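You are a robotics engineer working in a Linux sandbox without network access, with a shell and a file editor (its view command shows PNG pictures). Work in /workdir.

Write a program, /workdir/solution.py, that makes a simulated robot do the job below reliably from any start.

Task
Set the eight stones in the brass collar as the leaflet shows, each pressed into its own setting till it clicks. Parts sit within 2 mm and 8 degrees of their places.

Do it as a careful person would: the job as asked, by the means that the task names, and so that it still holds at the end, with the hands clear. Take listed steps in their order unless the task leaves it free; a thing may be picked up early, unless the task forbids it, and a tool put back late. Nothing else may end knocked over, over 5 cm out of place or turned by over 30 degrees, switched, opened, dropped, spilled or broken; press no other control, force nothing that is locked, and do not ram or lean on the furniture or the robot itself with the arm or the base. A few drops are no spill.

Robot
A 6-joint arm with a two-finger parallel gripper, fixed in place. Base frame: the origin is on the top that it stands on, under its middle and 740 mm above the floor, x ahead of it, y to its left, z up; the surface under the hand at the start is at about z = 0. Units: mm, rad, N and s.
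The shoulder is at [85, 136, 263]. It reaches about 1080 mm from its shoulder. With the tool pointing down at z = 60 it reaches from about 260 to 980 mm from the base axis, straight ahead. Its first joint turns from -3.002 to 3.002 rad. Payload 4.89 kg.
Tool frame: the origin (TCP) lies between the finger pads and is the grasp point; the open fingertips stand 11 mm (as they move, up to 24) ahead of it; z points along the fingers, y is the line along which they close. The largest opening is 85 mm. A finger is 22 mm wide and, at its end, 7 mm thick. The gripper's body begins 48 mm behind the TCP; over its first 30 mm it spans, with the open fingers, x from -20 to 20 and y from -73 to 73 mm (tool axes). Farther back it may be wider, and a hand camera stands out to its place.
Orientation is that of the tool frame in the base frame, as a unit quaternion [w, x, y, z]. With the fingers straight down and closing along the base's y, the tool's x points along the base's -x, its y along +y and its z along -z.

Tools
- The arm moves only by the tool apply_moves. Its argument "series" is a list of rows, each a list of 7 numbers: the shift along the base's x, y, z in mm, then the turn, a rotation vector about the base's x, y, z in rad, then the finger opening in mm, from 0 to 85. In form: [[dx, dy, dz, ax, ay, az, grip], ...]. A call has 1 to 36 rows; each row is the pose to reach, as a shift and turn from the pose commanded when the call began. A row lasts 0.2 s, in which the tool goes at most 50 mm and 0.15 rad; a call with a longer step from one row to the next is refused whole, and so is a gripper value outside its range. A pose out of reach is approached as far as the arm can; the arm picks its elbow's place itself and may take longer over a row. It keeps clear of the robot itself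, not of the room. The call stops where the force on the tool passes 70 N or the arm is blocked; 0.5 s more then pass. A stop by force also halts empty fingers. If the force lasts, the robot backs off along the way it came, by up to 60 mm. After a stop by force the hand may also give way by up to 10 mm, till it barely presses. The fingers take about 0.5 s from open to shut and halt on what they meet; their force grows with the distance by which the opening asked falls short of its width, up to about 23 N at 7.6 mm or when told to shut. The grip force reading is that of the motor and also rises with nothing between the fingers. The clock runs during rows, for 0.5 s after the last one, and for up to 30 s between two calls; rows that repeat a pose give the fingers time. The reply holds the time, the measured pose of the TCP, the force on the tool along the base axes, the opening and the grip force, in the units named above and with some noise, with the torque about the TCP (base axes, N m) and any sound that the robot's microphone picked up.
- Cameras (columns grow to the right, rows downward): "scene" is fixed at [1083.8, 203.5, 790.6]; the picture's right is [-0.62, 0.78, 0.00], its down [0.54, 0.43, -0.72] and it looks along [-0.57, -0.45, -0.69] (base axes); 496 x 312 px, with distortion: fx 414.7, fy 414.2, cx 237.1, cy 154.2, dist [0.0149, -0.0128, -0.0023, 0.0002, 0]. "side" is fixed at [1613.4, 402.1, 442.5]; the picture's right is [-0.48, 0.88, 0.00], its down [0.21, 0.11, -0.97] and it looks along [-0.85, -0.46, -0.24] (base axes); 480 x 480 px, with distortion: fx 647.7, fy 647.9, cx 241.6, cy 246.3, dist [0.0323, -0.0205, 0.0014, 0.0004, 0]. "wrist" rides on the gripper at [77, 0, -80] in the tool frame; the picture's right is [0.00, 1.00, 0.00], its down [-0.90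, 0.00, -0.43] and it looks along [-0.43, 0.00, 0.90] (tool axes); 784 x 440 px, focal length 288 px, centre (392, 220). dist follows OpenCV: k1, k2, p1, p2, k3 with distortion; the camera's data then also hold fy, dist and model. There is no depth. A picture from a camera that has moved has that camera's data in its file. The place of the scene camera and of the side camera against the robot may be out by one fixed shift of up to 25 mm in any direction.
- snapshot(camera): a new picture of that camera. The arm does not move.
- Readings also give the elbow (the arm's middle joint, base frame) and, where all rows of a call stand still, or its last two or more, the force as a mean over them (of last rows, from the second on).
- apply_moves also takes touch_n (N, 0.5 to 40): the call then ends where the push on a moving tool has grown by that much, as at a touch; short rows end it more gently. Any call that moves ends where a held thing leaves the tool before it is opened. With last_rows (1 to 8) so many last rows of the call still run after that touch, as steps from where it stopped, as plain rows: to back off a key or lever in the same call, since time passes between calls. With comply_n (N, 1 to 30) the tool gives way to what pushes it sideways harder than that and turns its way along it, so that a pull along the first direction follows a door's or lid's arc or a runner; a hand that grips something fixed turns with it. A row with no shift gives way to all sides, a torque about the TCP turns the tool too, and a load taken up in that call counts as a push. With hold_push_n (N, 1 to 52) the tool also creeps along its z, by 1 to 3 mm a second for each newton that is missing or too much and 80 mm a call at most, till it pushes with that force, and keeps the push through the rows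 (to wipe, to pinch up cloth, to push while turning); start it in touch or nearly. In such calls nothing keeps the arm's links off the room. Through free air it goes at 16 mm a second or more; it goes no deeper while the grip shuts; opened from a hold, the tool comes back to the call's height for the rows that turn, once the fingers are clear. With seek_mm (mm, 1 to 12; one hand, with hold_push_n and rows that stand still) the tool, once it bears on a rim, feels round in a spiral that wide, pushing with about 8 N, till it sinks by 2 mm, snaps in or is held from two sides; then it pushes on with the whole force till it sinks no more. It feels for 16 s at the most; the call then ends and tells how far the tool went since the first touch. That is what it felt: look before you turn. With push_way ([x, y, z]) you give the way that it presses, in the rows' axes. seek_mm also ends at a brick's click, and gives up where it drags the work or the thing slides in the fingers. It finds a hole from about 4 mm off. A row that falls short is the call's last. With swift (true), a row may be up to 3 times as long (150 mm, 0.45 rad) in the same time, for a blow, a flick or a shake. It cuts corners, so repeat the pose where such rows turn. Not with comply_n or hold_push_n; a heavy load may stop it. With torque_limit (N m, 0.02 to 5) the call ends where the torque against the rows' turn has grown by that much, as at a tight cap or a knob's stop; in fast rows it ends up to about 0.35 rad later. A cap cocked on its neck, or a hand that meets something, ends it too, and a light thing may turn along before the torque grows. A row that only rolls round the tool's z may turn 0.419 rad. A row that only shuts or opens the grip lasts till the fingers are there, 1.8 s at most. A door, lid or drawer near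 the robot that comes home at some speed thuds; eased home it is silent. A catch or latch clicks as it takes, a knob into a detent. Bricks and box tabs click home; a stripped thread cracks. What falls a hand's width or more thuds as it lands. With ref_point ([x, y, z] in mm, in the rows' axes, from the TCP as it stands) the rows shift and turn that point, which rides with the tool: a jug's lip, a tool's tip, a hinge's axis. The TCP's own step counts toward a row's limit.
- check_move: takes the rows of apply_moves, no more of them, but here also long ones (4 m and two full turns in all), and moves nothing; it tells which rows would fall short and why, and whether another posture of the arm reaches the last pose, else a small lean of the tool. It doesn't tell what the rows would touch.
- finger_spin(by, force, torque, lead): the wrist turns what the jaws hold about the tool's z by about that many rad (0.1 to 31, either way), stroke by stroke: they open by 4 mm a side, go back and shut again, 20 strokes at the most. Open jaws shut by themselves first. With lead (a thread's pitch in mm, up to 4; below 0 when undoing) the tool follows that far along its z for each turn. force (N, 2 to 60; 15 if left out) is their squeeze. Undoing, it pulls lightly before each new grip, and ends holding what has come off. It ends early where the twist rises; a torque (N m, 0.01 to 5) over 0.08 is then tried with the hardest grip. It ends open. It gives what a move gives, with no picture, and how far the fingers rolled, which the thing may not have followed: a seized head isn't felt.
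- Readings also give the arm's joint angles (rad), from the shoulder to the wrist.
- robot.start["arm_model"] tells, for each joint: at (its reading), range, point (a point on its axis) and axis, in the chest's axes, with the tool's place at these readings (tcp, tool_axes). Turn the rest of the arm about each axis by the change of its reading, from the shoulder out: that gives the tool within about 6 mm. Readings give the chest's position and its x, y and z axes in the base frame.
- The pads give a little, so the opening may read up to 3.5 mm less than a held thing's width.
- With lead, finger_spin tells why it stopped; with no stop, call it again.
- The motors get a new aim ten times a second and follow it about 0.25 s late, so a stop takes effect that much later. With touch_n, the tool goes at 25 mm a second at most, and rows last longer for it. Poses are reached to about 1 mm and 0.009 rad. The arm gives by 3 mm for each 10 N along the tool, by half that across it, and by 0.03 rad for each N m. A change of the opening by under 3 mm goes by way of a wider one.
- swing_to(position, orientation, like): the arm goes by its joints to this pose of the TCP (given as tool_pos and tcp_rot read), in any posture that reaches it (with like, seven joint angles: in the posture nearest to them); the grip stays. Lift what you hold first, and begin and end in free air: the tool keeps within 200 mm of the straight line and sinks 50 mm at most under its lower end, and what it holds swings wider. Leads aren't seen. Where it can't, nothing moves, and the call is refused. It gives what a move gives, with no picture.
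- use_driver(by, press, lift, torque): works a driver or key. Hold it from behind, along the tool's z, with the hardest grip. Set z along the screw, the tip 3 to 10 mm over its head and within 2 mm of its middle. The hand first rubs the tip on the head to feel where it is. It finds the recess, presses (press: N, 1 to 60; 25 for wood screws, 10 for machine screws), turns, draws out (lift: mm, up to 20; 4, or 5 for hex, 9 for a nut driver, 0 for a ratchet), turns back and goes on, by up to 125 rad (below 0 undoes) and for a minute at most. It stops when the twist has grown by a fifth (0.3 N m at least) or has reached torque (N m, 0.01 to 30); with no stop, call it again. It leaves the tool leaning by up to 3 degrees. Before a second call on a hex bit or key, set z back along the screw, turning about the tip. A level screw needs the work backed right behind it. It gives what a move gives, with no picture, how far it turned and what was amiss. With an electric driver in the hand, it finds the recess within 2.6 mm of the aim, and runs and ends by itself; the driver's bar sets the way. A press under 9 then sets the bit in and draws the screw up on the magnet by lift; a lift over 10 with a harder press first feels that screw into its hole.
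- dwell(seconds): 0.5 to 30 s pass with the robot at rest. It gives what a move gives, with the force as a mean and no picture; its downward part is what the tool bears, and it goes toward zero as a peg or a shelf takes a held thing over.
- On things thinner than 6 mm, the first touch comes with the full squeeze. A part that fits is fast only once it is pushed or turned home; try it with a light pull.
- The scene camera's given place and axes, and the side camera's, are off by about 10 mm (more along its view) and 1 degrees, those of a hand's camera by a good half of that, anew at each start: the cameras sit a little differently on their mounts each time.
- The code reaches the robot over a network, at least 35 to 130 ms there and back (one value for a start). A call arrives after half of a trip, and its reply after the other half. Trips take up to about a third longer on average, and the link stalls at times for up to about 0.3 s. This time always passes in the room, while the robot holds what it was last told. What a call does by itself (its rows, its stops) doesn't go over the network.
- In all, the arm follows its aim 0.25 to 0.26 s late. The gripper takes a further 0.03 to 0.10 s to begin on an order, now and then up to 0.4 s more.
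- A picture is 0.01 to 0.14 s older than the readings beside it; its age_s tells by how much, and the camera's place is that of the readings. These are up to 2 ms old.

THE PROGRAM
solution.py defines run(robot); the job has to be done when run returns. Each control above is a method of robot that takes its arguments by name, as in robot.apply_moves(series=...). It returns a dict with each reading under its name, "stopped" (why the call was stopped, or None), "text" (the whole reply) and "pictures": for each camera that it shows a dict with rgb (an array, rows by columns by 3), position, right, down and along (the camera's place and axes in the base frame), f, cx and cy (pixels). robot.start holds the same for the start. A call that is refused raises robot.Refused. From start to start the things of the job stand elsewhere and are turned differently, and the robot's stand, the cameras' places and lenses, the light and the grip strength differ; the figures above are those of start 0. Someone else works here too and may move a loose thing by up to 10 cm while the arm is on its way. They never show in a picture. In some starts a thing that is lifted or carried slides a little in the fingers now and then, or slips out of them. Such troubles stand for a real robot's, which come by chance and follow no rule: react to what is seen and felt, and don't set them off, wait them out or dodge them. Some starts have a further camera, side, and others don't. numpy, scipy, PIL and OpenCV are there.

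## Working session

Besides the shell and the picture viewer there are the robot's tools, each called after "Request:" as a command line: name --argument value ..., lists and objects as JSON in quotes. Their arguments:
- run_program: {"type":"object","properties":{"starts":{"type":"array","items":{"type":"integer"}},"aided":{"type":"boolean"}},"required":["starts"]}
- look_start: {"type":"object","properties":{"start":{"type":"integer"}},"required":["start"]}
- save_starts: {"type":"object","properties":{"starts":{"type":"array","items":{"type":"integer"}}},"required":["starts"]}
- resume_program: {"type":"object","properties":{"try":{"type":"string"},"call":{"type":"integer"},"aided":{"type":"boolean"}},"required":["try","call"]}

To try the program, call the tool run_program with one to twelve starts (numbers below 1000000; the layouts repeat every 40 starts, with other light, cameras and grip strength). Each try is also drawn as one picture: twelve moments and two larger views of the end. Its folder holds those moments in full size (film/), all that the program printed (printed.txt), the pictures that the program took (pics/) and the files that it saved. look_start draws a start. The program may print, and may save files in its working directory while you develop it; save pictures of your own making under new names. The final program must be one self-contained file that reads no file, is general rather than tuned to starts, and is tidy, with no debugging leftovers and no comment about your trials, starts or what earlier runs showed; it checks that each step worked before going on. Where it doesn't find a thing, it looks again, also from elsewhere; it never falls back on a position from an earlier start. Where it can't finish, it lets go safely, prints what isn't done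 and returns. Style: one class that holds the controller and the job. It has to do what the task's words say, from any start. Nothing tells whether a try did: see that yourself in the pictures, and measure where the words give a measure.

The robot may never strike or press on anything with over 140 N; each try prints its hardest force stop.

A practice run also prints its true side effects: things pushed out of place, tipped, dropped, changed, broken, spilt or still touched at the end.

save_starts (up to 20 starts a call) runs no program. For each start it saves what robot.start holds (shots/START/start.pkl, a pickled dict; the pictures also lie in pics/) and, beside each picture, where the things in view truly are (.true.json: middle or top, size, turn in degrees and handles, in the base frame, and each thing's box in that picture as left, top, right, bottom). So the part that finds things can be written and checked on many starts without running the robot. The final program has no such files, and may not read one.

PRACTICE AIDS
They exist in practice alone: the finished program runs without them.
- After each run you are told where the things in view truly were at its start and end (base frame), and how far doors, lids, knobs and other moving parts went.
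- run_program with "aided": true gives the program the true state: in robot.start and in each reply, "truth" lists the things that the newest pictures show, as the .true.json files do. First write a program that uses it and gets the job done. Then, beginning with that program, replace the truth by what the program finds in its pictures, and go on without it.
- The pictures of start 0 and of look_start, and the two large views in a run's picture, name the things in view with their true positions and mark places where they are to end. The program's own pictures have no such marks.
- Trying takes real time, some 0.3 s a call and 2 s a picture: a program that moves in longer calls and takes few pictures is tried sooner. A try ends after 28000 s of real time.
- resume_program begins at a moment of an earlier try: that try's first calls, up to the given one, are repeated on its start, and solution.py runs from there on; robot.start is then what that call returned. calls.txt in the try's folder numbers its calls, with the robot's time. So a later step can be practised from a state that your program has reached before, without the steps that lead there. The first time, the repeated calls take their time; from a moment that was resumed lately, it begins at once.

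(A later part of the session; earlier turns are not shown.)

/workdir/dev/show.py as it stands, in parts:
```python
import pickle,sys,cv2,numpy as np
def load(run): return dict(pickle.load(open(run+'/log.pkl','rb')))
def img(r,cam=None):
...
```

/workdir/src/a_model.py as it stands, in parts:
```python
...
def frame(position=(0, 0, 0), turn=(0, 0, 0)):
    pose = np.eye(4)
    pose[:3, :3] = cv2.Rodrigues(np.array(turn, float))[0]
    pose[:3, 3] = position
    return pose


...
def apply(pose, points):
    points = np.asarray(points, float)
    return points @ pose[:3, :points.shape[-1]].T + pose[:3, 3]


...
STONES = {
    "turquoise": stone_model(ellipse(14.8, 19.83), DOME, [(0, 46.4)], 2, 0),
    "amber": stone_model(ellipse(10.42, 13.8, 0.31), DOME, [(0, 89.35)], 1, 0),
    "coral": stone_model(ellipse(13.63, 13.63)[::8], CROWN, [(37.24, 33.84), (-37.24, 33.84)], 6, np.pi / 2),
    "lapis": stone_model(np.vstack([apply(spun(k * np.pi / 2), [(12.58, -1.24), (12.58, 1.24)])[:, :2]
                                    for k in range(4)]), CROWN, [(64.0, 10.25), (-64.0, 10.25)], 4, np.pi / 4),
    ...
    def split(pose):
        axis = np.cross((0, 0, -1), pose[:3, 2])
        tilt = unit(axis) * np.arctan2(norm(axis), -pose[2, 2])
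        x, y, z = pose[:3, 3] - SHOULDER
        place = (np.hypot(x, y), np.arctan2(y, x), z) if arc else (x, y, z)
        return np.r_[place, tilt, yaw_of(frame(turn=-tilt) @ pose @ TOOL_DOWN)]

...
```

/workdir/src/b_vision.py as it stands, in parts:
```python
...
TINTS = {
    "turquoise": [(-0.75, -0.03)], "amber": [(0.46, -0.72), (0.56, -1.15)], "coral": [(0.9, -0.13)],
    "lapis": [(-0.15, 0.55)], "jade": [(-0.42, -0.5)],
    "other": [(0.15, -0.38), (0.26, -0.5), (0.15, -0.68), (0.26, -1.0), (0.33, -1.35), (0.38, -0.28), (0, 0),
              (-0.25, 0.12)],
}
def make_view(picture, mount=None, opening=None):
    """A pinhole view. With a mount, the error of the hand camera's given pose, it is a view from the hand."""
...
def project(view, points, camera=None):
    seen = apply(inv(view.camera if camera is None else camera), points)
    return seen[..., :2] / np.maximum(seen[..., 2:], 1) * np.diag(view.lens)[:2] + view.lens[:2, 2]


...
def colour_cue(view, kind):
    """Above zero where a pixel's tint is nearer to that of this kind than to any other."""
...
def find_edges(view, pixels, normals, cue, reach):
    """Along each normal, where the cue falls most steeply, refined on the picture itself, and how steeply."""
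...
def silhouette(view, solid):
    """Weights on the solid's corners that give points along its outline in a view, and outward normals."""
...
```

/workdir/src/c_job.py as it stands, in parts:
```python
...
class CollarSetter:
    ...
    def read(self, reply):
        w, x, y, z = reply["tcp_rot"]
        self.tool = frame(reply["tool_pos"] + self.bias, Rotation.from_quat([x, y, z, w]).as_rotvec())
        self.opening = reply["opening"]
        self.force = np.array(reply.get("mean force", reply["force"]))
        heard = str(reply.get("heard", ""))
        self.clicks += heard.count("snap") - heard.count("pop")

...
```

```bash
cd /workdir; grep -v steer runs/012_start0/printed.txt | awk 'NR>300' | grep -n "== \|Trouble\|heard\|ASIDE\|PRESS\|held\|n=1" | cut -c1-170 | head -190
```

```text
1:      fit coral n=1 [412.8 -268.1 16.4 yaw 0.2 tilt 0.0] -> [412.6 -267.9 16.5 yaw 1.2 tilt 0.1] q 0.47
2:== t=523.1 coral clicks 2
5:      fit coral n=1 [412.8 -268.1 16.4 yaw 0.2 tilt 0.0] -> [412.7 -268.2 16.7 yaw 0.6 tilt 0.1] q 0.62
6:   t=534.0 PRESS coral -> True
9:      fit coral n=1 [413.0 -267.9 16.4 yaw 0.2 tilt 0.0] -> [412.7 -267.8 16.6 yaw 0.4 tilt 0.0] q 0.56
10:   t=545.1 PRESS turquoise -> True
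13:      fit turquoise n=1 [450.2 -255.7 16.4 yaw 0.2 tilt 0.0] -> [450.5 -255.7 16.8 yaw 1.7 tilt 0.1] q 0.62
14:   t=556.4 PRESS coral -> True
17:      fit coral n=1 [487.8 -268.1 16.5 yaw 0.2 tilt 0.0] -> [488.1 -268.4 16.7 yaw 0.1 tilt 0.4] q 0.68
18:   t=568.1 PRESS coral -> True
21:      fit coral n=1 [413.3 -268.5 16.4 yaw 0.2 tilt 0.0] -> [413.2 -268.6 16.5 yaw 0.6 tilt 0.0] q 0.43
22:== t=569.9 coral clicks 2
25:      fit coral n=1 [413.3 -268.5 16.4 yaw 0.2 tilt 0.0] -> [413.4 -268.8 16.7 yaw 0.6 tilt 0.3] q 0.77
26:   t=581.7 PRESS coral -> True
29:      fit coral n=1 [413.2 -268.8 16.4 yaw 0.2 tilt 0.0] -> [412.8 -268.6 16.5 yaw -0.1 tilt 0.1] q 0.40
30:== t=583.7 coral clicks 2
33:      fit coral n=1 [413.2 -268.8 16.4 yaw 0.2 tilt 0.0] -> [413.1 -269.0 16.7 yaw 0.7 tilt 0.4] q 0.74
34:   t=593.9 PRESS coral -> True
37:      fit coral n=1 [413.2 -268.5 16.5 yaw 0.2 tilt 0.0] -> [413.0 -268.4 16.5 yaw 0.3 tilt 0.0] q 0.42
38:== t=595.8 coral clicks 2
41:      fit coral n=1 [413.2 -268.5 16.5 yaw 0.2 tilt 0.0] -> [412.9 -269.0 16.7 yaw 0.2 tilt 0.3] q 0.66
42:   t=606.1 PRESS coral -> True
45:      fit coral n=1 [413.2 -268.6 16.4 yaw 0.2 tilt 0.0] -> [413.0 -268.7 16.5 yaw 0.4 tilt 0.1] q 0.46
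46:== t=608.0 coral clicks 2
49:      fit coral n=1 [413.2 -268.6 16.4 yaw 0.2 tilt 0.0] -> [413.2 -269.1 16.6 yaw 1.3 tilt 0.2] q 0.62
50:   t=617.5 PRESS coral -> True
53:      fit coral n=1 [413.2 -268.6 16.4 yaw 0.2 tilt 0.0] -> [413.2 -268.8 16.6 yaw -0.1 tilt 0.1] q 0.43
54:== t=619.4 coral clicks 2
57:      fit coral n=1 [413.2 -268.6 16.4 yaw 0.2 tilt 0.0] -> [413.4 -268.8 16.7 yaw 1.5 tilt 0.1] q 0.61
58:   t=629.8 PRESS coral -> True
61:      fit coral n=1 [413.2 -268.6 16.4 yaw 0.1 tilt 0.0] -> [413.1 -268.5 16.6 yaw 0.6 tilt 0.0] q 0.54
62:   t=641.1 PRESS turquoise -> True
65:      fit turquoise n=1 [450.3 -255.8 16.4 yaw 0.2 tilt 0.0] -> [450.5 -256.0 16.8 yaw 1.5 tilt 0.2] q 0.69
66:   t=651.7 PRESS coral -> True
69:      fit coral n=1 [487.5 -268.6 16.5 yaw 0.1 tilt 0.0] -> [487.8 -269.0 16.7 yaw -0.4 tilt 0.3] q 0.63
70:   t=662.1 PRESS coral -> True
73:      fit coral n=1 [413.2 -269.0 16.5 yaw 0.1 tilt 0.0] -> [413.0 -269.1 16.5 yaw 0.5 tilt 0.1] q 0.39
74:== t=663.9 coral clicks 2
77:      fit coral n=1 [413.2 -269.0 16.5 yaw 0.1 tilt 0.0] -> [413.3 -269.1 16.7 yaw 0.5 tilt 0.3] q 0.71
78:   t=675.1 PRESS coral -> True
81:      fit coral n=1 [413.4 -268.9 16.5 yaw 0.1 tilt 0.0] -> [413.1 -268.8 16.5 yaw -0.1 tilt 0.0] q 0.38
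82:== t=676.9 coral clicks 2
85:      fit coral n=1 [413.4 -268.9 16.5 yaw 0.1 tilt 0.0] -> [413.4 -269.2 16.7 yaw 1.1 tilt 0.2] q 0.67
86:   t=688.1 PRESS coral -> True
89:      fit coral n=1 [413.1 -268.9 16.5 yaw 0.1 tilt 0.0] -> [412.7 -268.8 16.5 yaw -0.6 tilt 0.0] q 0.42
90:== t=689.9 coral clicks 2
93:      fit coral n=1 [413.1 -268.9 16.5 yaw 0.1 tilt 0.0] -> [413.2 -269.1 16.6 yaw 0.1 tilt 0.1] q 0.62
94:   t=700.4 PRESS coral -> True
97:      fit coral n=1 [413.0 -268.8 16.5 yaw 0.1 tilt 0.0] -> [412.8 -268.8 16.5 yaw 0.1 tilt 0.1] q 0.43
98:== t=702.2 coral clicks 2
101:      fit coral n=1 [413.0 -268.8 16.5 yaw 0.1 tilt 0.0] -> [413.0 -269.1 16.7 yaw -0.2 tilt 0.3] q 0.70
102:   t=713.4 PRESS coral -> True
105:      fit coral n=1 [413.0 -268.8 16.5 yaw 0.0 tilt 0.0] -> [412.7 -268.6 16.5 yaw -0.4 tilt 0.0] q 0.36
106:== t=715.2 coral clicks 2
109:      fit coral n=1 [413.0 -268.8 16.5 yaw 0.0 tilt 0.0] -> [413.1 -269.0 16.7 yaw 0.1 tilt 0.3] q 0.77
110:   t=726.9 PRESS coral -> True
113:      fit coral n=1 [413.1 -268.5 16.5 yaw -0.1 tilt 0.0] -> [412.9 -268.5 16.6 yaw 0.4 tilt 0.0] q 0.53
114:   t=737.6 PRESS turquoise -> True
117:      fit turquoise n=1 [450.3 -256.1 16.5 yaw -0.1 tilt 0.0] -> [450.5 -256.3 16.9 yaw 2.3 tilt 0.2] q 0.73
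118:   t=748.8 PRESS coral -> True
121:      fit coral n=1 [487.5 -268.6 16.4 yaw -0.1 tilt 0.0] -> [487.8 -269.0 16.7 yaw -0.9 tilt 0.4] q 0.70
122:   t=760.3 PRESS coral -> True
125:      fit coral n=1 [413.0 -268.4 16.4 yaw -0.0 tilt 0.0] -> [412.8 -268.3 16.5 yaw 0.6 tilt 0.0] q 0.43
126:== t=762.1 coral clicks 2
129:      fit coral n=1 [413.0 -268.4 16.4 yaw -0.0 tilt 0.0] -> [413.2 -268.7 16.7 yaw -0.2 tilt 0.4] q 0.74
130:   t=772.5 PRESS coral -> True
133:      fit coral n=1 [413.0 -268.7 16.4 yaw 0.0 tilt 0.0] -> [412.8 -268.5 16.5 yaw 0.1 tilt 0.0] q 0.42
134:== t=774.3 coral clicks 2
137:      fit coral n=1 [413.0 -268.7 16.4 yaw 0.0 tilt 0.0] -> [413.3 -269.1 16.7 yaw 0.2 tilt 0.5] q 0.73
138:   t=786.0 PRESS coral -> True
141:      fit coral n=1 [413.2 -268.6 16.4 yaw 0.0 tilt 0.0] -> [412.9 -268.6 16.6 yaw 0.8 tilt 0.0] q 0.57
142:   t=797.3 PRESS turquoise -> True
145:      fit turquoise n=1 [450.1 -255.9 16.4 yaw 0.0 tilt 0.0] -> [450.3 -256.0 16.8 yaw 2.2 tilt 0.2] q 0.71
146:   t=809.0 PRESS coral -> True
149:      fit coral n=1 [487.7 -269.3 16.4 yaw -0.2 tilt 0.0] -> [488.0 -269.6 16.7 yaw -0.5 tilt 0.3] q 0.67
150:   t=820.9 PRESS coral -> True
153:      fit coral n=1 [412.9 -268.8 16.4 yaw -0.2 tilt 0.0] -> [412.6 -268.7 16.5 yaw -1.1 tilt 0.0] q 0.34
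154:== t=823.2 lapis clicks 2
162:   t=836.5 held [-0.78  0.   27.57] op 19.9 width 19.5 ready True
164:      fit lapis n=1 [384.4 -292.9 26.3 yaw 89.9 tilt 0.3] -> [386.1 -291.8 26.3 yaw 89.1 tilt 0.3] q 0.65
165:   t=842.9 ASIDE
166:   t=847.7 heard None stop stopped in row 6: the force on the tool changed by as much as was aske z 49.9 F [-0.5 -0.1  0.3] op 19.9
167:== t=850.2 lapis clicks 2
176:   t=863.8 held [ 0.13 -0.   28.03] op 19.9 width 19.5 ready True
178:      fit lapis n=1 [388.3 -291.5 25.6 yaw 0.1 tilt 0.1] -> [388.7 -291.3 25.6 yaw 0.1 tilt 0.1] q 0.69
180:   t=873.9 heard snap stop  z 45.7 F [ 0.9 -1.1 -1.5] op 19.9
183:      fit lapis n=1 [385.9 -292.2 16.4 yaw 0.1 tilt 0.0] -> [385.6 -292.2 16.6 yaw 1.0 tilt 0.7] q 0.66
184:== t=878.3 lapis clicks 3
192:   t=893.6 held [ 0.39 -0.   27.58] op 20.0 width 19.5 ready True
193:   t=896.4 heard None stop stopped in row 7: the held thing left the tool; the commanded pose is  z 65.0 F [-0.5 -0.2  0.3] op 0.2
194:Trouble: stopped in row 7: the held thing left the tool
195:== t=897.1 lapis clicks 3
204:   t=914.0 held [-0.5  0.  27.5] op 19.9 width 19.5 ready True
206:      fit lapis n=1 [513.7 -291.7 26.4 yaw 90.1 tilt 0.1] -> [513.7 -291.7 26.4 yaw 90.3 tilt 0.1] q 0.79
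210:      fit lapis n=1 [513.6 -291.9 16.4 yaw 0.1 tilt 0.0] -> [513.7 -292.1 16.7 yaw -1.0 tilt 0.6] q 0.56
211:   t=937.3 heard snap stop  z 53.8 F [ 0.4 -0.4  2.5] op 0.2
212:   t=938.5 PRESS lapis -> True
215:      fit lapis n=1 [513.7 -291.9 16.4 yaw 0.1 tilt 0.0] -> [513.7 -292.1 16.6 yaw -1.9 tilt 0.8] q 0.58
216:== t=940.6 jade clicks 4
224:   t=952.9 held [ 0.64  0.   28.25] op 18.1 width 17.6 ready True
226:      fit jade n=1 [523.4 -323.7 26.1 yaw 15.2 tilt 0.2] -> [523.4 -323.6 26.1 yaw 15.3 tilt 0.2] q 0.54
230:      fit jade n=1 [524.4 -320.8 16.4 yaw 0.0 tilt 0.0] -> [524.4 -321.3 16.6 yaw -0.4 tilt 0.2] q 0.58
231:   t=977.5 heard snap stop  z 54.2 F [-0.1 -0.3  0.3] op 0.0
232:   t=978.7 PRESS jade -> True
235:      fit jade n=1 [524.6 -320.7 16.4 yaw 0.0 tilt 0.0] -> [524.6 -320.8 16.6 yaw -0.5 tilt 0.2] q 0.66
236:== t=980.8 jade clicks 5
255:Trouble: no steady way to grip the jade stone
256:== t=1009.8 jade clicks 5
275:Trouble: no steady way to grip the jade stone
276:== t=1035.6 jade clicks 5
295:Trouble: no steady way to grip the jade stone
296:== t=1057.6 jade clicks 5
308:   t=1078.0 held [-10.89   0.    29.53] op 17.9 width 17.6 ready False
309:   t=1078.0 ASIDE
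310:   t=1084.5 heard None stop stopped in row 7: the force on the tool changed by as much as was aske z 51.0 F [-0.1 -0.3  1.4] op 17.9
311:== t=1087.1 jade clicks 5
319:   t=1098.7 held [ 0.98 -0.   27.88] op 17.7 width 17.6 ready True
321:      fit jade n=1 [372.6 -320.1 23.9 yaw -29.7 tilt 0.2] -> [372.4 -320.2 23.9 yaw -29.9 tilt 0.2] q 0.62
325:      fit jade n=1 [374.1 -320.3 16.4 yaw -0.0 tilt 0.0] -> [374.2 -320.7 16.6 yaw 0.4 tilt 0.2] q 0.54
326:   t=1122.6 heard snap stop  z 53.4 F [ 0.7 -0.2  0.7] op 0.0
327:   t=1123.8 PRESS jade -> True
330:      fit jade n=1 [374.0 -320.1 16.4 yaw -0.1 tilt 0.0] -> [373.8 -320.1 16.6 yaw -0.1 tilt 0.3] q 0.68
```

View /workdir/runs/012_start0/film.png

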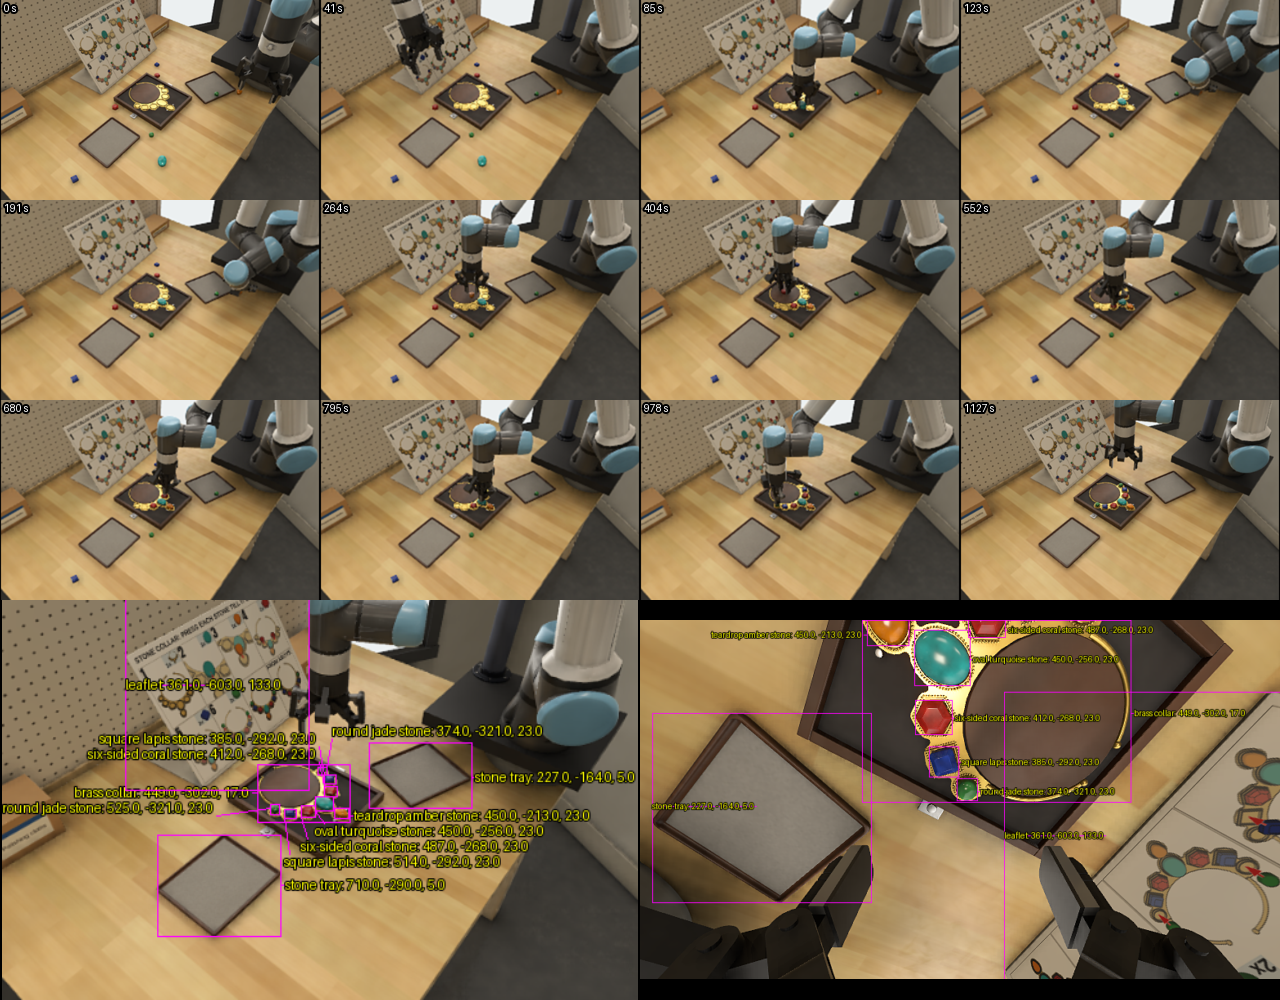

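```bash
cd /workdir; cat > dev/lg.py <<'EOF'
"""helpers to view logged looks"""
import pickle, sys, glob, numpy as np, cv2
exec(open('/workdir/src/a_model.py').read()+open('/workdir/src/b_vision.py').read()+open('/workdir/src/c_job.py').read())
def load(run):
    d = sorted(glob.glob(f'/workdir/runs/{run}*'))[0]
    return pickle.load(open(d+'/log.pkl','rb'))
def view_of(e):
    g = e['given']
    pic = dict(rgb=e['rgb'], f=e['lens'][0,0], cx=e['lens'][0,2], cy=e['lens'][1,2], position=g[:3,3], right=g[:3,0], down=g[:3,1], along=g[:3,2])
    return make_view(pic, e['mount'], e['opening'])
def crop(v, point, half=60, z=4, marks=()):
    c = project(v, np.array(point,float)[None])[0]
    M = np.array([[z,0,half*z-z*c[0]],[0,z,half*z-z*c[1]]])
    im = cv2.warpAffine(v.rgb.astype(np.uint8), M, (2*half*z,2*half*z), flags=cv2.INTER_CUBIC)
    for pts,col in marks:
        for p in pts:
            q = (p-c)*z+half*z
            cv2.circle(im,(int(round(q[0])),int(round(q[1]))),1,col,-1)
    return im
def outline_px(v, kind, pose):
    w,_ = silhouette(v, apply(pose, STONES[kind].solid))
    return project(v, apply(pose, w@STONES[kind].solid))
def sheet(ims, cols, path, labels=None):
    ims=[i.copy() for i in ims]
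    if labels:
        for i,l in zip(ims,labels): cv2.putText(i,str(l),(4,16),0,0.55,(255,255,255),2); cv2.putText(i,str(l),(4,16),0,0.55,(0,0,0),1)
    while len(ims)%cols: ims.append(np.zeros_like(ims[0]))
    cv2.imwrite(path, np.vstack([np.hstack(ims[i:i+cols]) for i in range(0,len(ims),cols)])[...,::-1])
EOF
cat > dev/t1.py <<'EOF'
exec(open('/workdir/dev/lg.py').read())
L = load('012')
ims=[];lab=[]
for n,kind,place in [(42,'amber',(0,89.35)),(46,'amber',(0,89.35)),(48,'amber',(0,89.35)),(54,'coral',(37.24,33.84)),(66,'coral',(-37.24,33.84)),(67,'coral',(-37.24,33.84)),(68,'coral',(-37.24,33.84)),(15,'turquoise',(0,46.4))]:
    e=L[n]; v=view_of(e); seat=e['collar']@frame((*place,0))
    ims.append(crop(v, apply(seat,(0,0,6)),45,4,[(outline_px(v,kind,seat),(255,255,255))])); lab.append(f'{n} {kind}')
sheet(ims,4,'/tmp/o.png',lab)
EOF
python dev/t1.py
```

```text
(no output)
```

View /tmp/o.png

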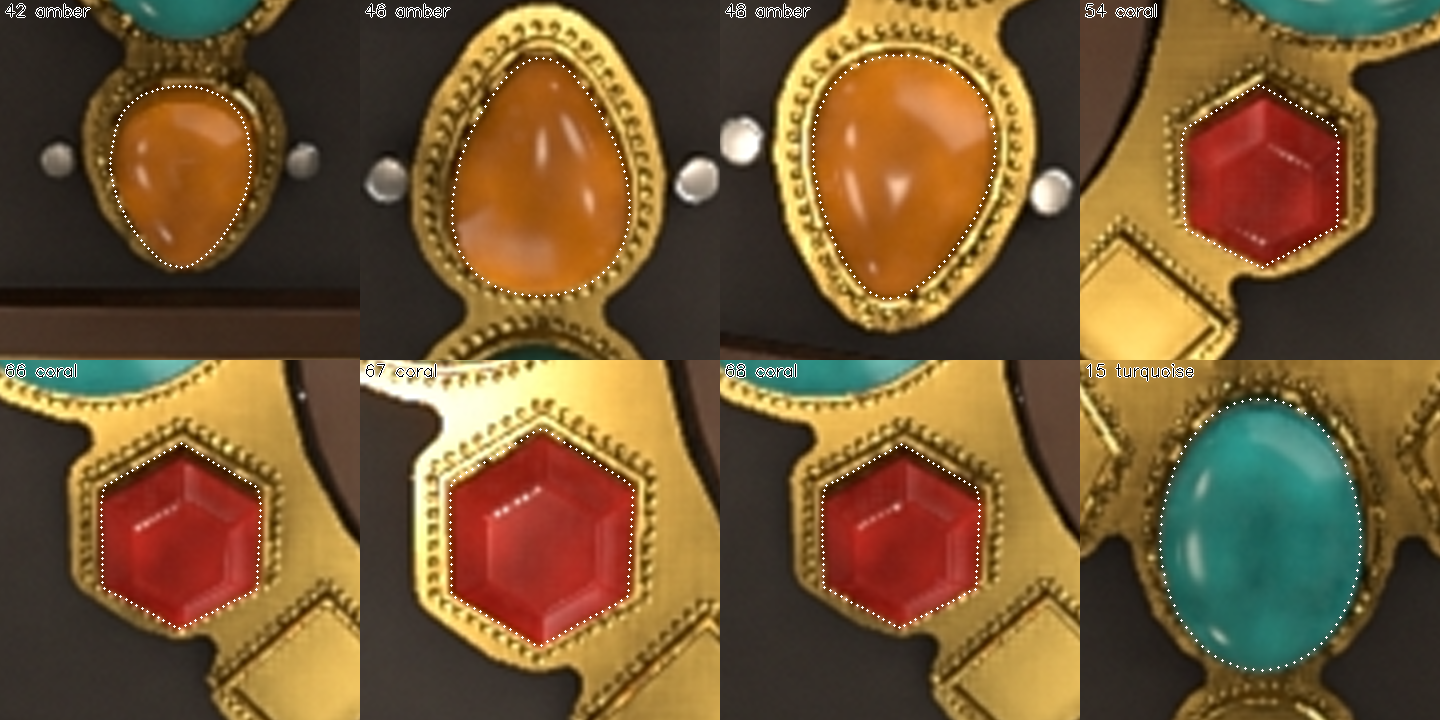

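```bash
cd /workdir; grep -v steer runs/012_start0/printed.txt | awk '/== t=980.8/,/== t=1087/' | cut -c1-150 | head -45; cat > dev/t2.py <<'EOF'
exec(open('/workdir/dev/lg.py').read())
L = load('012')
ims=[];lab=[]
for n,e in enumerate(L):
    if 'ground' in e and n in (17,18,20,33) or ('ground' in e and 980<e['t']<1012):
        c,m,kind,pose=e['ground']; v=view_of(e)
        ims.append(crop(v, apply(pose,(0,0,6)),100,2,[(outline_px(v,kind,pose),(255,255,255))])[20:380,20:380]); lab.append(f'{n} {kind}')
        g=cv2.applyColorMap(np.clip(m.astype(np.float32)*10,0,255).astype(np.uint8),cv2.COLORMAP_JET)[::-1,:,::-1].copy()
        o=(apply(pose,STONES[kind].outline)[:,:2]-c)*2+120
        cv2.polylines(g,[np.c_[o[:,0],240-o[:,1]].astype(np.int32)],True,(255,255,255))
        ims.append(cv2.resize(g,(360,360))); lab.append('')
sheet(ims[:16],4,'/tmp/o.png',lab)
EOF
python dev/t2.py
```

```text
== t=980.8 jade clicks 5
    look #140 t=983.9 look_at/inspect tool [ 304.52 -143.87   87.09]
      first jade [255.8 -115.1 3.4 yaw -2.4 tilt 0.2] q 0.90 trust 0.37
      grasps 138 best cost 15.4 ready False open 8.0 lean 26 0.5s
    look #141 t=989.5 approach/pick tool [ 252.82 -122.13   54.42]
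      fit jade n=2 [255.8 -115.1 3.4 yaw -2.4 tilt 0.2] -> [255.7 -115.2 4.1 yaw -5.3 tilt 1.5] q 0.87
      fit jade n=2 [255.7 -115.2 4.1 yaw -5.3 tilt 0.0] -> [255.8 -115.0 4.2 yaw -4.7 tilt 0.0] q 0.90
      grasps 134 best cost 14.8 ready False open 8.0 lean 26 0.5s
    look #142 t=994.1 approach/pick tool [ 254.54 -118.31   57.03]
      fit jade n=2 [255.8 -115.0 4.2 yaw -4.7 tilt 0.0] -> [255.8 -115.0 4.4 yaw -3.3 tilt 1.1] q 0.79
      fit jade n=2 [255.8 -115.0 4.4 yaw -3.3 tilt 0.0] -> [255.7 -115.0 4.0 yaw -2.1 tilt 0.0] q 0.87
      grasps 146 best cost 24.9 ready False open 8.0 lean 34 0.5s
    look #143 t=1001.5 approach/pick tool [ 260.11 -108.91   55.64]
      fit jade n=2 [255.7 -115.0 4.0 yaw -2.1 tilt 0.0] -> [255.7 -115.0 3.9 yaw -6.4 tilt 0.8] q 0.61
      fit jade n=2 [255.7 -115.0 3.9 yaw -6.4 tilt 0.0] -> [255.8 -115.0 3.9 yaw -6.4 tilt 0.0] q 0.62
      grasps 132 best cost 15.3 ready False open 8.0 lean 26 0.5s
    look #144 t=1008.9 approach/pick tool [ 256.15 -116.27   56.73]
      fit jade n=2 [255.8 -115.0 3.9 yaw -6.4 tilt 0.0] -> [255.9 -115.0 3.9 yaw -8.3 tilt 0.9] q 0.78
      fit jade n=2 [255.9 -115.0 3.9 yaw -8.3 tilt 0.0] -> [255.8 -115.0 3.8 yaw -10.7 tilt 0.0] q 0.79
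Trouble: no steady way to grip the jade stone
== t=1009.8 jade clicks 5
    look #145 t=1012.8 look_at/inspect tool [ 275.23 -166.36   92.43]
      first jade [255.7 -115.1 4.6 yaw 2.6 tilt 0.3] q 0.99 trust 0.36
      grasps 131 best cost 15.0 ready False open 8.0 lean 26 0.5s
    look #146 t=1016.3 approach/pick tool [ 254.21 -119.18   57.74]
      fit jade n=2 [255.7 -115.1 4.6 yaw 2.6 tilt 0.3] -> [255.8 -115.1 3.2 yaw 1.2 tilt 1.3] q 0.90
      fit jade n=2 [255.8 -115.1 3.2 yaw 1.2 tilt 0.0] -> [255.7 -115.1 3.7 yaw 1.4 tilt 0.0] q 0.89
      grasps 148 best cost 18.1 ready False open 8.0 lean 34 0.6s
    look #147 t=1023.0 approach/pick tool [ 260.01 -110.29   58.09]
      fit jade n=2 [255.7 -115.1 3.7 yaw 1.4 tilt 0.0] -> [255.8 -115.0 4.1 yaw -1.2 tilt 2.5] q 0.88
      fit jade n=2 [255.8 -115.0 4.1 yaw -1.2 tilt 0.0] -> [255.7 -115.1 4.3 yaw 1.0 tilt 0.0] q 0.72
      grasps 130 best cost 14.4 ready False open 8.0 lean 17 0.5s
    look #148 t=1029.9 approach/pick tool [ 253.33 -120.29   57.19]
      fit jade n=2 [255.7 -115.1 4.3 yaw 1.0 tilt 0.0] -> [255.8 -115.1 3.1 yaw 1.5 tilt 1.4] q 0.98
      fit jade n=2 [255.8 -115.1 3.1 yaw 1.5 tilt 0.0] -> [255.8 -115.2 3.5 yaw 1.5 tilt 0.0] q 0.97
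      grasps 152 best cost 26.7 ready False open 8.0 lean 41 0.5s
    look #149 t=1034.7 approach/pick tool [ 254.96 -119.34   58.15]
      fit jade n=2 [255.8 -115.2 3.5 yaw 1.5 tilt 0.0] -> [255.7 -115.1 3.3 yaw 2.5 tilt 1.2] q 0.92
      fit jade n=2 [255.7 -115.1 3.3 yaw 2.5 tilt 0.0] -> [255.7 -115.1 3.6 yaw 3.2 tilt 0.0] q 0.93
Trouble: no steady way to grip the jade stone
== t=1035.6 jade clicks 5
    look #150 t=1038.0 look_at/inspect tool [ 267.18 -168.1    94.68]
      first jade [255.4 -115.1 4.5 yaw -0.4 tilt 0.2] q 0.92 trust 0.36
      grasps 128 best cost 15.0 ready False open 8.0 lean 26 0.4s
    look #151 t=1041.1 approach/pick tool [ 254.3  -118.13   57.41]
```

View /tmp/o.png

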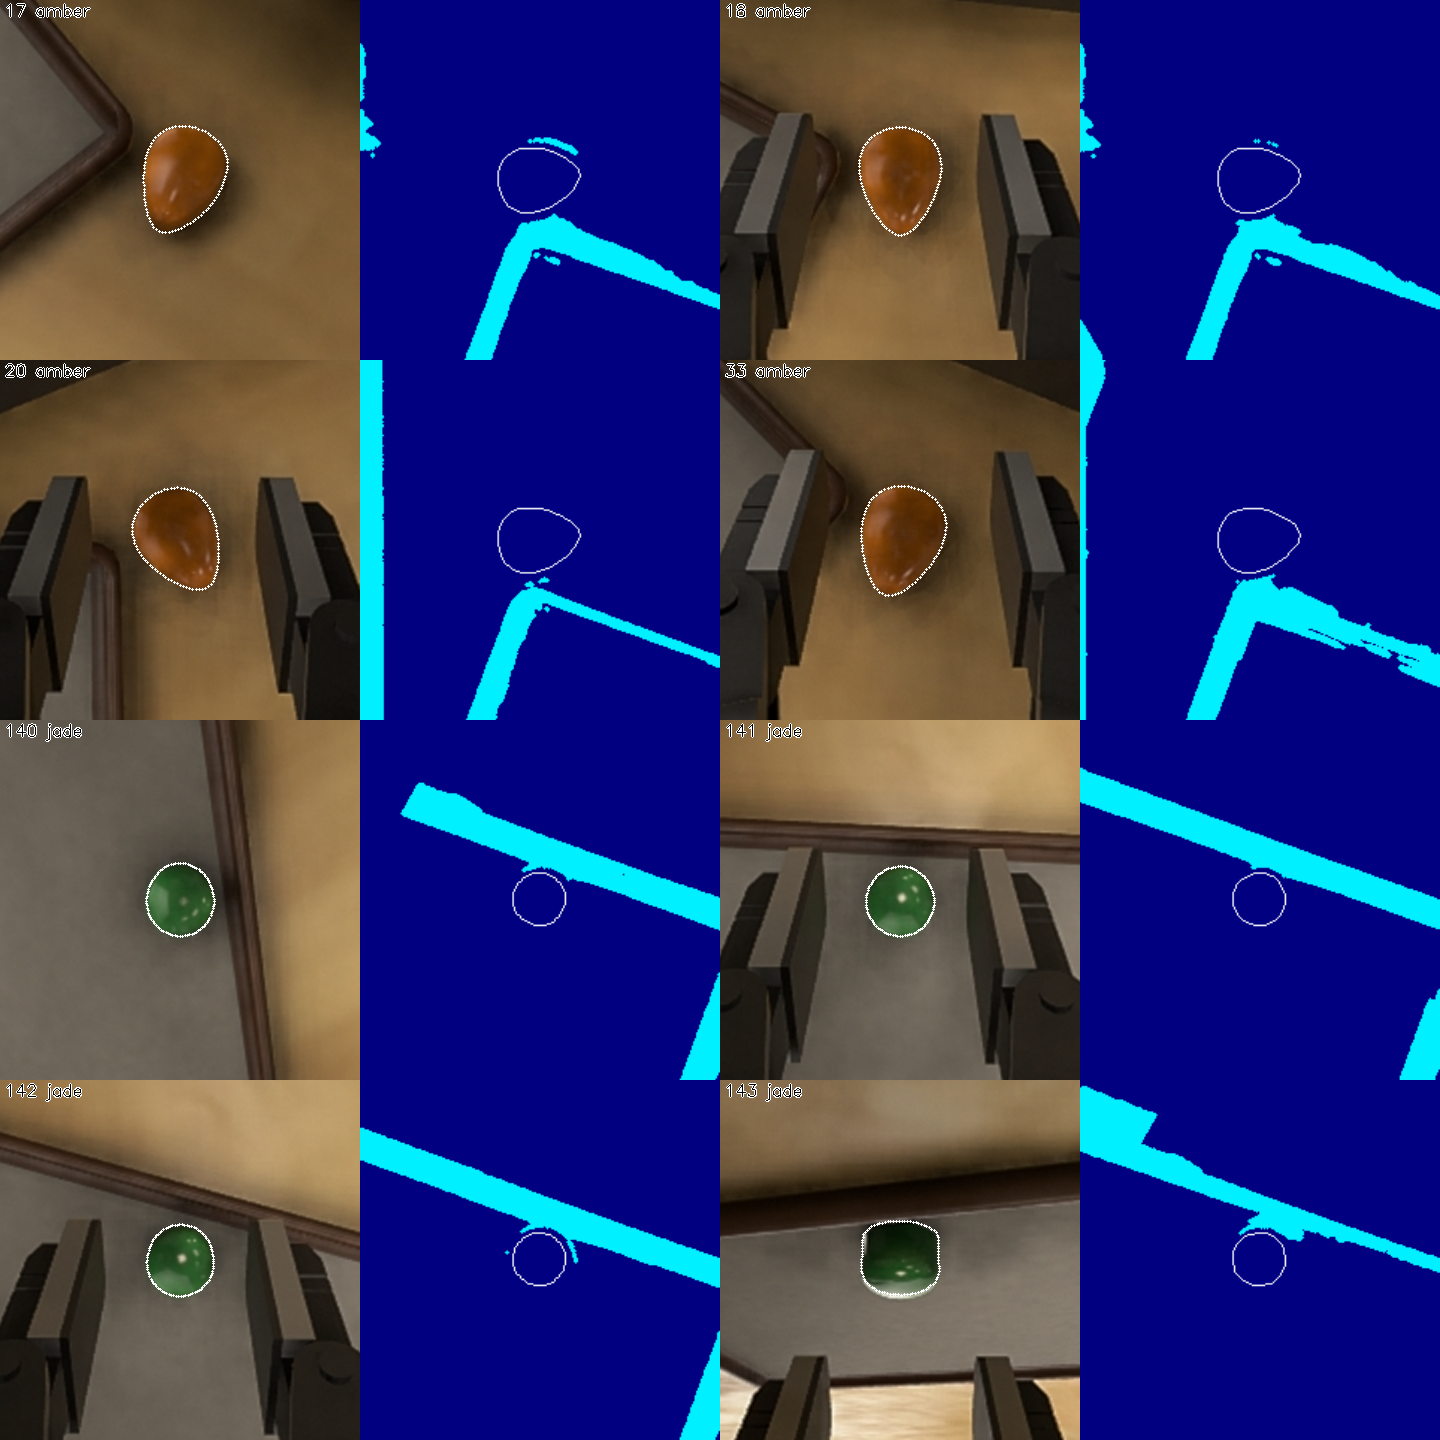

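```bash
cd /workdir; cat > dev/t3.py <<'EOF'
exec(open('/workdir/dev/lg.py').read())
L = load('012')
ims=[];lab=[]
def edges_img(v,kind,pose,half=40,z=4):
    solid=STONES[kind].solid
    w,nrm=silhouette(v,apply(pose,solid)); px=project(v,apply(pose,w@solid))
    ed,st=find_edges(v,px,nrm,colour_cue(v,kind),2)
    r=((px-ed)*nrm).sum(1); good=(abs(r)<0.7)&(st>0.03)
    im=crop(v,apply(pose,(0,0,6)),half,z,[(px[good],(255,255,255)),(px[~good],(255,0,255)),(ed[~good&(st>0.03)],(0,255,255))])
    c=colour_cue(v,kind); import copy; v2=copy.copy(v); v2.rgb=np.dstack([np.clip(128+c*400,0,255)]*3)
    return im,crop(v2,apply(pose,(0,0,6)),half,z)
for n in (34,35,58,59,62,63,39,40):
    e=L[n]; v=view_of(e)
    k=n if 'ground' in L[n] and n in (35,59,63,40) else n+1
    c,m,kind,pose=L[k]['ground']
    ims+=edges_img(v,kind,pose); lab+=[f'{n} {kind}','']
for n in (60,53,41,14):
    e=L[n]; v=view_of(e); kind,hp=e['held']
    ims+=edges_img(v,kind,v.tool@hp); lab+=[f'{n} {kind} held','']
sheet(ims,6,'/tmp/o.png',lab)
EOF
python dev/t3.py
```

```text
(no output)
```

View /tmp/o.png

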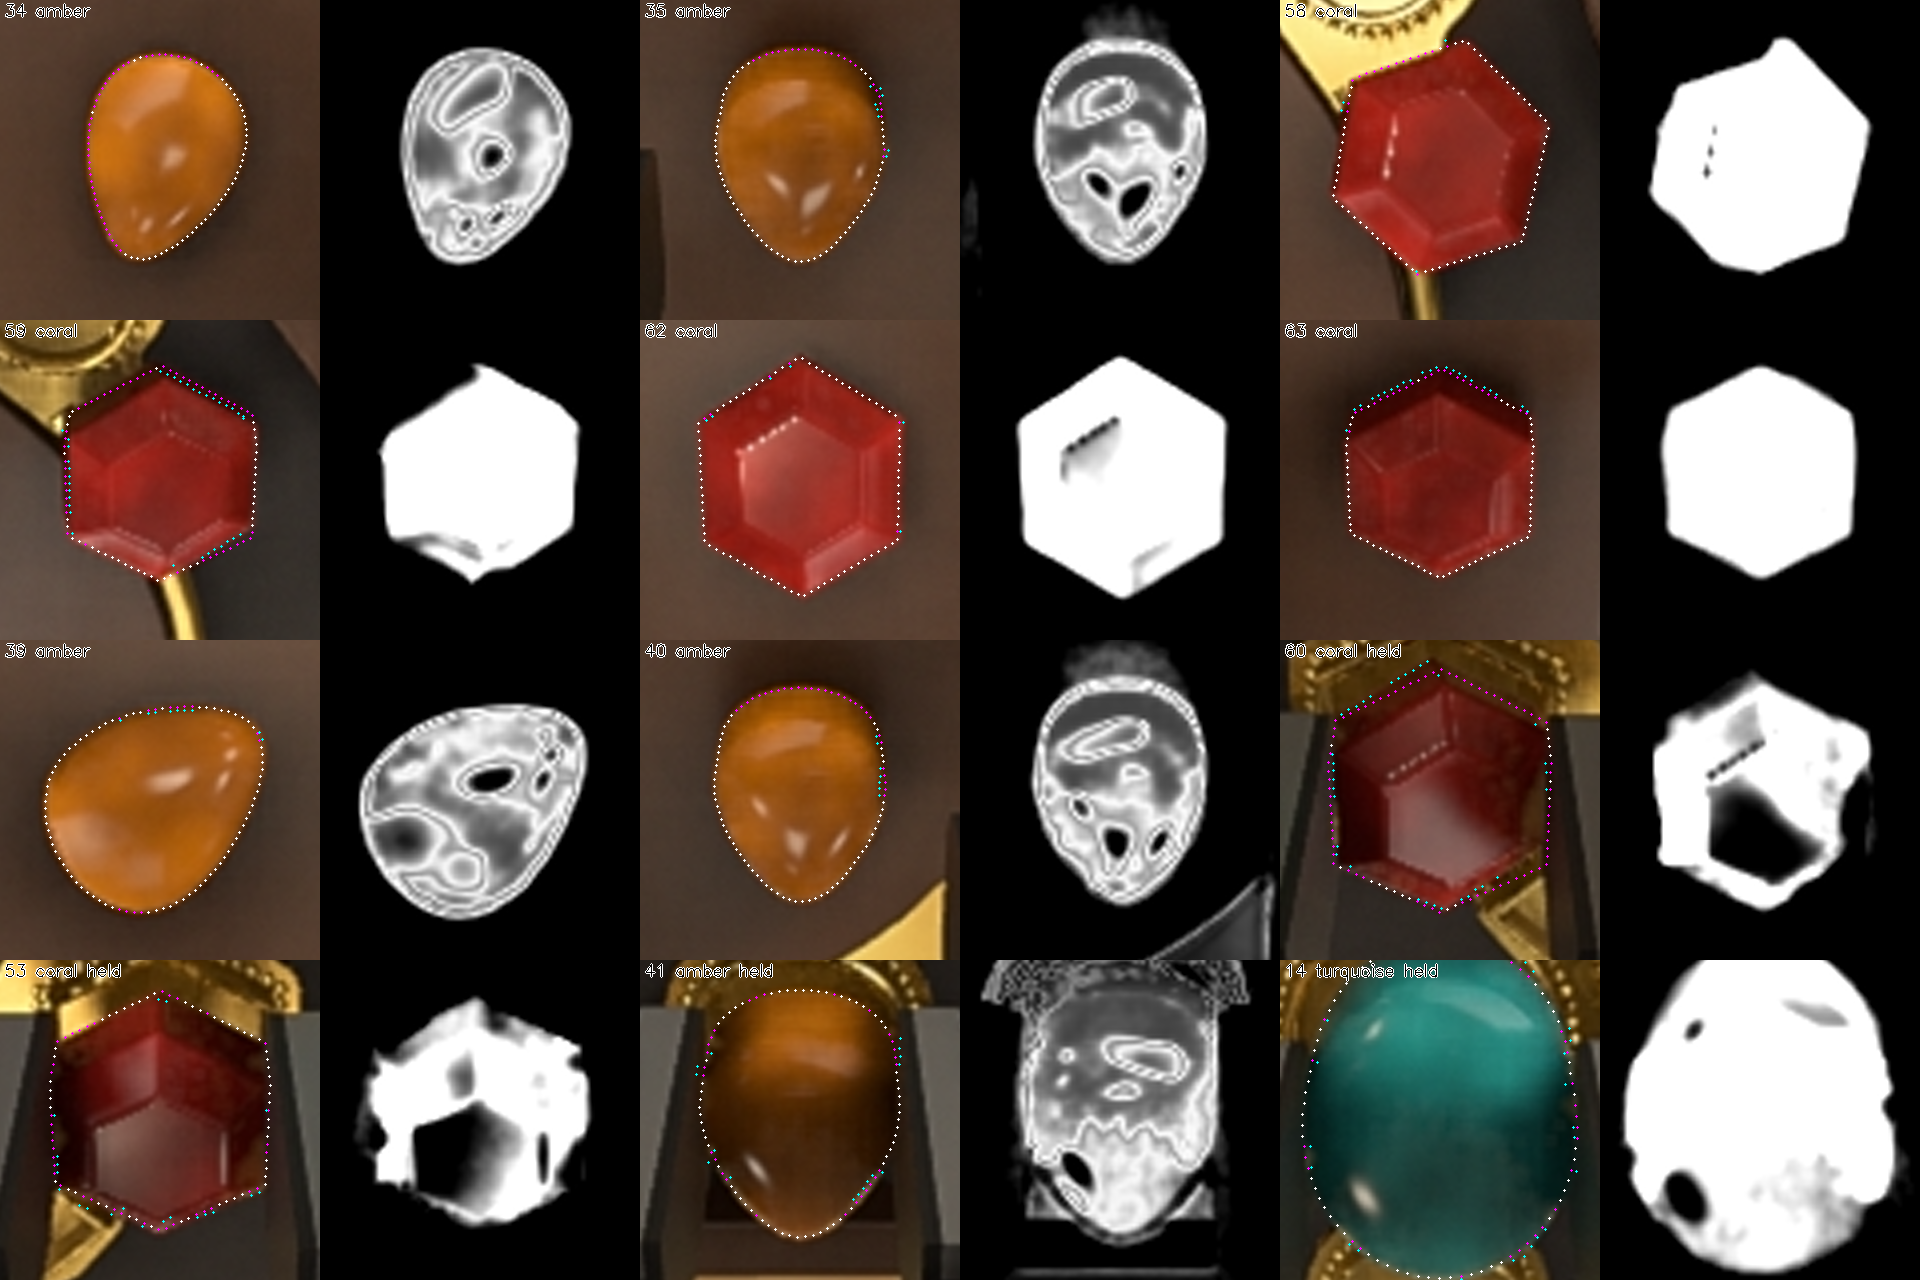

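```bash
cd /workdir; cat dev/stats.py | head -30; cat src/t_off.py; python - <<'EOF'
import json,glob
print(sorted(glob.glob('shots/3/*'))+sorted(glob.glob('shots/3/pics/*')))
print(json.dumps(json.load(open(glob.glob('shots/3/pics/*scene.true.json')[0])))[:2500])
EOF
grep -c . runs/012_start0/calls.txt; ls runs/012_start0/pics | wc -l; du -sh runs/*; df -h . | tail -1
```

```text
import json,glob,numpy as np,pickle,cv2
def things(s):
    T=[]
    for f in glob.glob(f'../shots/{s}/pics/*.true.json'):
        for t in json.load(open(f))['things']:
            if not any(u['name']==t['name'] and u['centre']==t['centre'] for u in T): T.append(t)
    return T
if __name__=='__main__':
  sz={}
  img=np.full((900,1300,3),255,np.uint8)
  def px(p): return tuple(int(v) for v in (650+p[0],400-p[1]))
  for s in range(40):
    T=things(s)
    for t in T: sz[t['name']]=t['size'],t['foot_top_z']
    c=[t for t in T if 'collar' in t['name']]
    st=[t for t in T if t['name'].endswith('stone')]
    r=min(np.hypot(t['centre'][0]-60,t['centre'][1]) for t in st); r2=max(np.hypot(t['centre'][0]-60,t['centre'][1]) for t in st)
    if not c: print(s,'no collar',round(r),round(r2)); continue
    c=c[0]; a=np.radians(c['yaw']-180); R=np.array([[np.cos(a),-np.sin(a)],[np.sin(a),np.cos(a)]])
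    loc=lambda p:(np.array(p[:2])-c['centre'][:2])@R
    o=''
    for t in T:
        p=loc(t['centre']); y=(t['yaw']-c['yaw']+180)%360-180
        if t['name'].endswith('stone'): cv2.circle(img,px(p),12,(0,0,255))
        elif t['name']=='leaflet' or 'tray' in t['name'] or 'collar' in t['name'] or 1:
            cv2.polylines(img,[cv2.boxPoints((px(p),t['size'][:2],-y)).astype(int)],True,(255,0,0) if t['name']=='leaflet' else (150,150,150))
            if t['name']=='leaflet': o+=f' leaf {p.round()} {y}'
    cv2.circle(img,px(loc([0,0])),5,(0,150,0),-1)
    print(s,c['yaw'],'base',loc([0,0]).round(),round(r),round(r2),o)
  print(sz); cv2.imwrite('o.png',img)
import sys,pickle,json,time
sys.path.insert(0,'../dev')
exec(open('a_model.py').read()+open('b_vision.py').read())
from stats import things
np.set_printoptions(suppress=True,linewidth=200,precision=2)
print(CAMERA.round(3))
for s in range(40):
    d=pickle.load(open(f'../shots/{s}/start.pkl','rb')); T=things(s)
    c=[t for t in T if 'collar' in t['name']]
    o=f'{s} '
    for cam in ('scene','side'):
        t0=time.time(); v=make_view(d['pictures'][cam]); sc,b=match_board(v,(0,0),800,np.radians(np.arange(0,360,5)),5)
        o+=f'{cam} {sc:.2f} {b[:2,3]} {np.degrees(yaw_of(b)):.0f} {time.time()-t0:.1f}s | '
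    if c: o+=f"true {c[0]['centre'][:2]} {(c[0]['yaw']+360)%360-180}"
    v=make_view(d['pictures']['wrist'],np.eye(4),85); o+=f" bias {v.tool[:3,3]-d['tool_pos']} q {posture(v.tool)[0]-np.delete(d['joint angles'],2)}"
    print(o)
['shots/3/pics', 'shots/3/start.pkl', 'shots/3/pics/000_scene.json', 'shots/3/pics/000_scene.png', 'shots/3/pics/000_scene.true.json', 'shots/3/pics/000_side.json', 'shots/3/pics/000_side.png', 'shots/3/pics/000_side.true.json', 'shots/3/pics/000_wrist.json', 'shots/3/pics/000_wrist.png', 'shots/3/pics/000_wrist.true.json']
{"time_s": 0.0, "things": [{"name": "oval turquoise stone", "centre": [742.0, -308.0, 11.0], "size": [30.0, 40.0, 13.0], "yaw": -94.0, "tilt": 0, "foot_top_z": [4.0, 17.0], "box": [123, 256, 141, 277]}, {"name": "teardrop amber stone", "centre": [351.0, -137.0, 7.0], "size": [22.0, 28.0, 13.0], "yaw": 91.0, "tilt": 0, "foot_top_z": [0.0, 13.0], "box": [260, 137, 269, 148]}, {"name": "six-sided coral stone", "centre": [275.0, -397.0, 7.0], "size": [28.0, 24.0, 13.0], "yaw": -161.0, "tilt": 0, "foot_top_z": [0.0, 13.0], "box": [173, 97, 183, 106]}, {"name": "six-sided coral stone", "centre": [756.0, -262.0, 11.0], "size": [28.0, 24.0, 13.0], "yaw": -88.0, "tilt": 0, "foot_top_z": [4.0, 17.0], "box": [143, 272, 158, 287]}, {"name": "square lapis stone", "centre": [677.0, -73.0, 7.0], "size": [25.0, 25.0, 13.0], "yaw": -158.0, "tilt": 0, "foot_top_z": [0.0, 13.0], "box": [249, 262, 262, 276]}, {"name": "square lapis stone", "centre": [301.0, -139.0, 7.0], "size": [25.0, 25.0, 13.0], "yaw": -23.0, "tilt": 0, "foot_top_z": [0.0, 13.0], "box": [264, 124, 273, 132]}, {"name": "round jade stone", "centre": [596.0, -393.0, 7.0], "size": [18.0, 18.0, 13.0], "yaw": -98.0, "tilt": 0, "foot_top_z": [0.0, 13.0], "box": [122, 193, 130, 202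]}, {"name": "round jade stone", "centre": [241.0, -140.0, 7.0], "size": [18.0, 18.0, 13.0], "yaw": -91.0, "tilt": 0, "foot_top_z": [0.0, 13.0], "box": [270, 108, 276, 116]}, {"name": "leaflet", "centre": [509.0, -544.0, 133.0], "size": [420.0, 193.0, 265.0], "yaw": -175.0, "tilt": 0, "foot_top_z": [0.0, 265.0], "box": [-25, 6, 151, 239]}, {"name": "brass collar", "centre": [450.0, -302.0, 17.0], "size": [179.0, 217.0, 7.0], "yaw": 180.0, "tilt": 0, "foot_top_z": [13.0, 21.0], "box": [142, 127, 230, 183]}, {"name": "stone tray", "centre": [190.0, -290.0, 5.0], "size": [170.0, 150.0, 9.0], "yaw": 180.0, "tilt": 0, "foot_top_z": [0.0, 9.0], "box": [189, 65, 258, 115]}]}
1545
332
868K	runs/002_start1
18M	runs/004_start0
29M	runs/005_start0
77M	runs/006_start10
4.0M	runs/007_start10
17M	runs/008_start0
52M	runs/009_start0
5.0M	runs/010_start0
32M	runs/011_start0
240M	runs/012_start0
/dev/vda        252G  2.0G   80G   3% /
```

```bash
cd /workdir/dev; cat > t4.py <<'EOF'
exec(open('/workdir/dev/lg.py').read())
import json
from stats import things
W=700
img=np.zeros((W,W,3),np.float32)
col={'turquoise':(0,255,255),'amber':(255,140,0),'coral':(255,0,0),'lapis':(60,60,255),'jade':(0,255,0),'bg':(255,255,255)}
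H={k:np.zeros((W,W)) for k in col}
def add(k,t):
    i=np.clip(((t+[1.5,2.4])*200).astype(int),0,W-1); np.add.at(H[k],(W-1-i[:,1],i[:,0]),1)
for s in range(40):
    d=pickle.load(open(f'../shots/{s}/start.pkl','rb'))
    v=make_view(d['pictures']['wrist'],np.eye(4),85)
    T=json.load(open(f'../shots/{s}/pics/000_wrist.true.json'))['things']
    bg=~v.hand
    for t in T:
        l,tp,r,b=t['box']
        if t['name'].endswith('stone'):
            k=t['name'].split()[1]
            cx,cy=(l+r)//2,(tp+b)//2; h=max(1,int(min(r-l,b-tp)*0.25))
            if cx-h>0 and cy-h>0 and cx+h<784 and cy+h<440 and not v.hand[cy,cx]: add(k,v.tint[cy-h:cy+h,cx-h:cx+h].reshape(-1,2))
        if t['name'].endswith('stone') or t['name']=='leaflet': bg[max(tp-3,0):max(b+3,0),max(l-3,0):max(r+3,0)]=0
    add('bg',v.tint[bg])
img+=np.clip(np.log1p(H['bg'])/7,0,1)[...,None]*170
for k in col:
    if k!='bg': m=cv2.dilate((H[k]>0).astype(np.uint8),np.ones((2,2)))>0; img[m]=col[k]
img=img.astype(np.uint8)
for k,ts in TINTS.items():
    for r,b in ts: cv2.drawMarker(img,(int((r+1.5)*200),W-1-int((b+2.4)*200)),(255,0,255) if k=='other' else (255,255,255),0,12,2)
for r in (0,0.5,1): cv2.line(img,(int((r+1.5)*200),0),(int((r+1.5)*200),W),(60,60,60))
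for b in (0,-1,-2): cv2.line(img,(0,W-1-int((b+2.4)*200)),(W,W-1-int((b+2.4)*200)),(60,60,60))
cv2.imwrite('/tmp/o.png',cv2.resize(img,None,fx=1.5,fy=1.5)[...,::-1])
EOF
python t4.py
```

```text
Traceback (most recent call last):
  File "/workdir/dev/t4.py", line 16, in <module>
    l,tp,r,b=t['box']
             ~^^^^^^^
KeyError: 'box'
```

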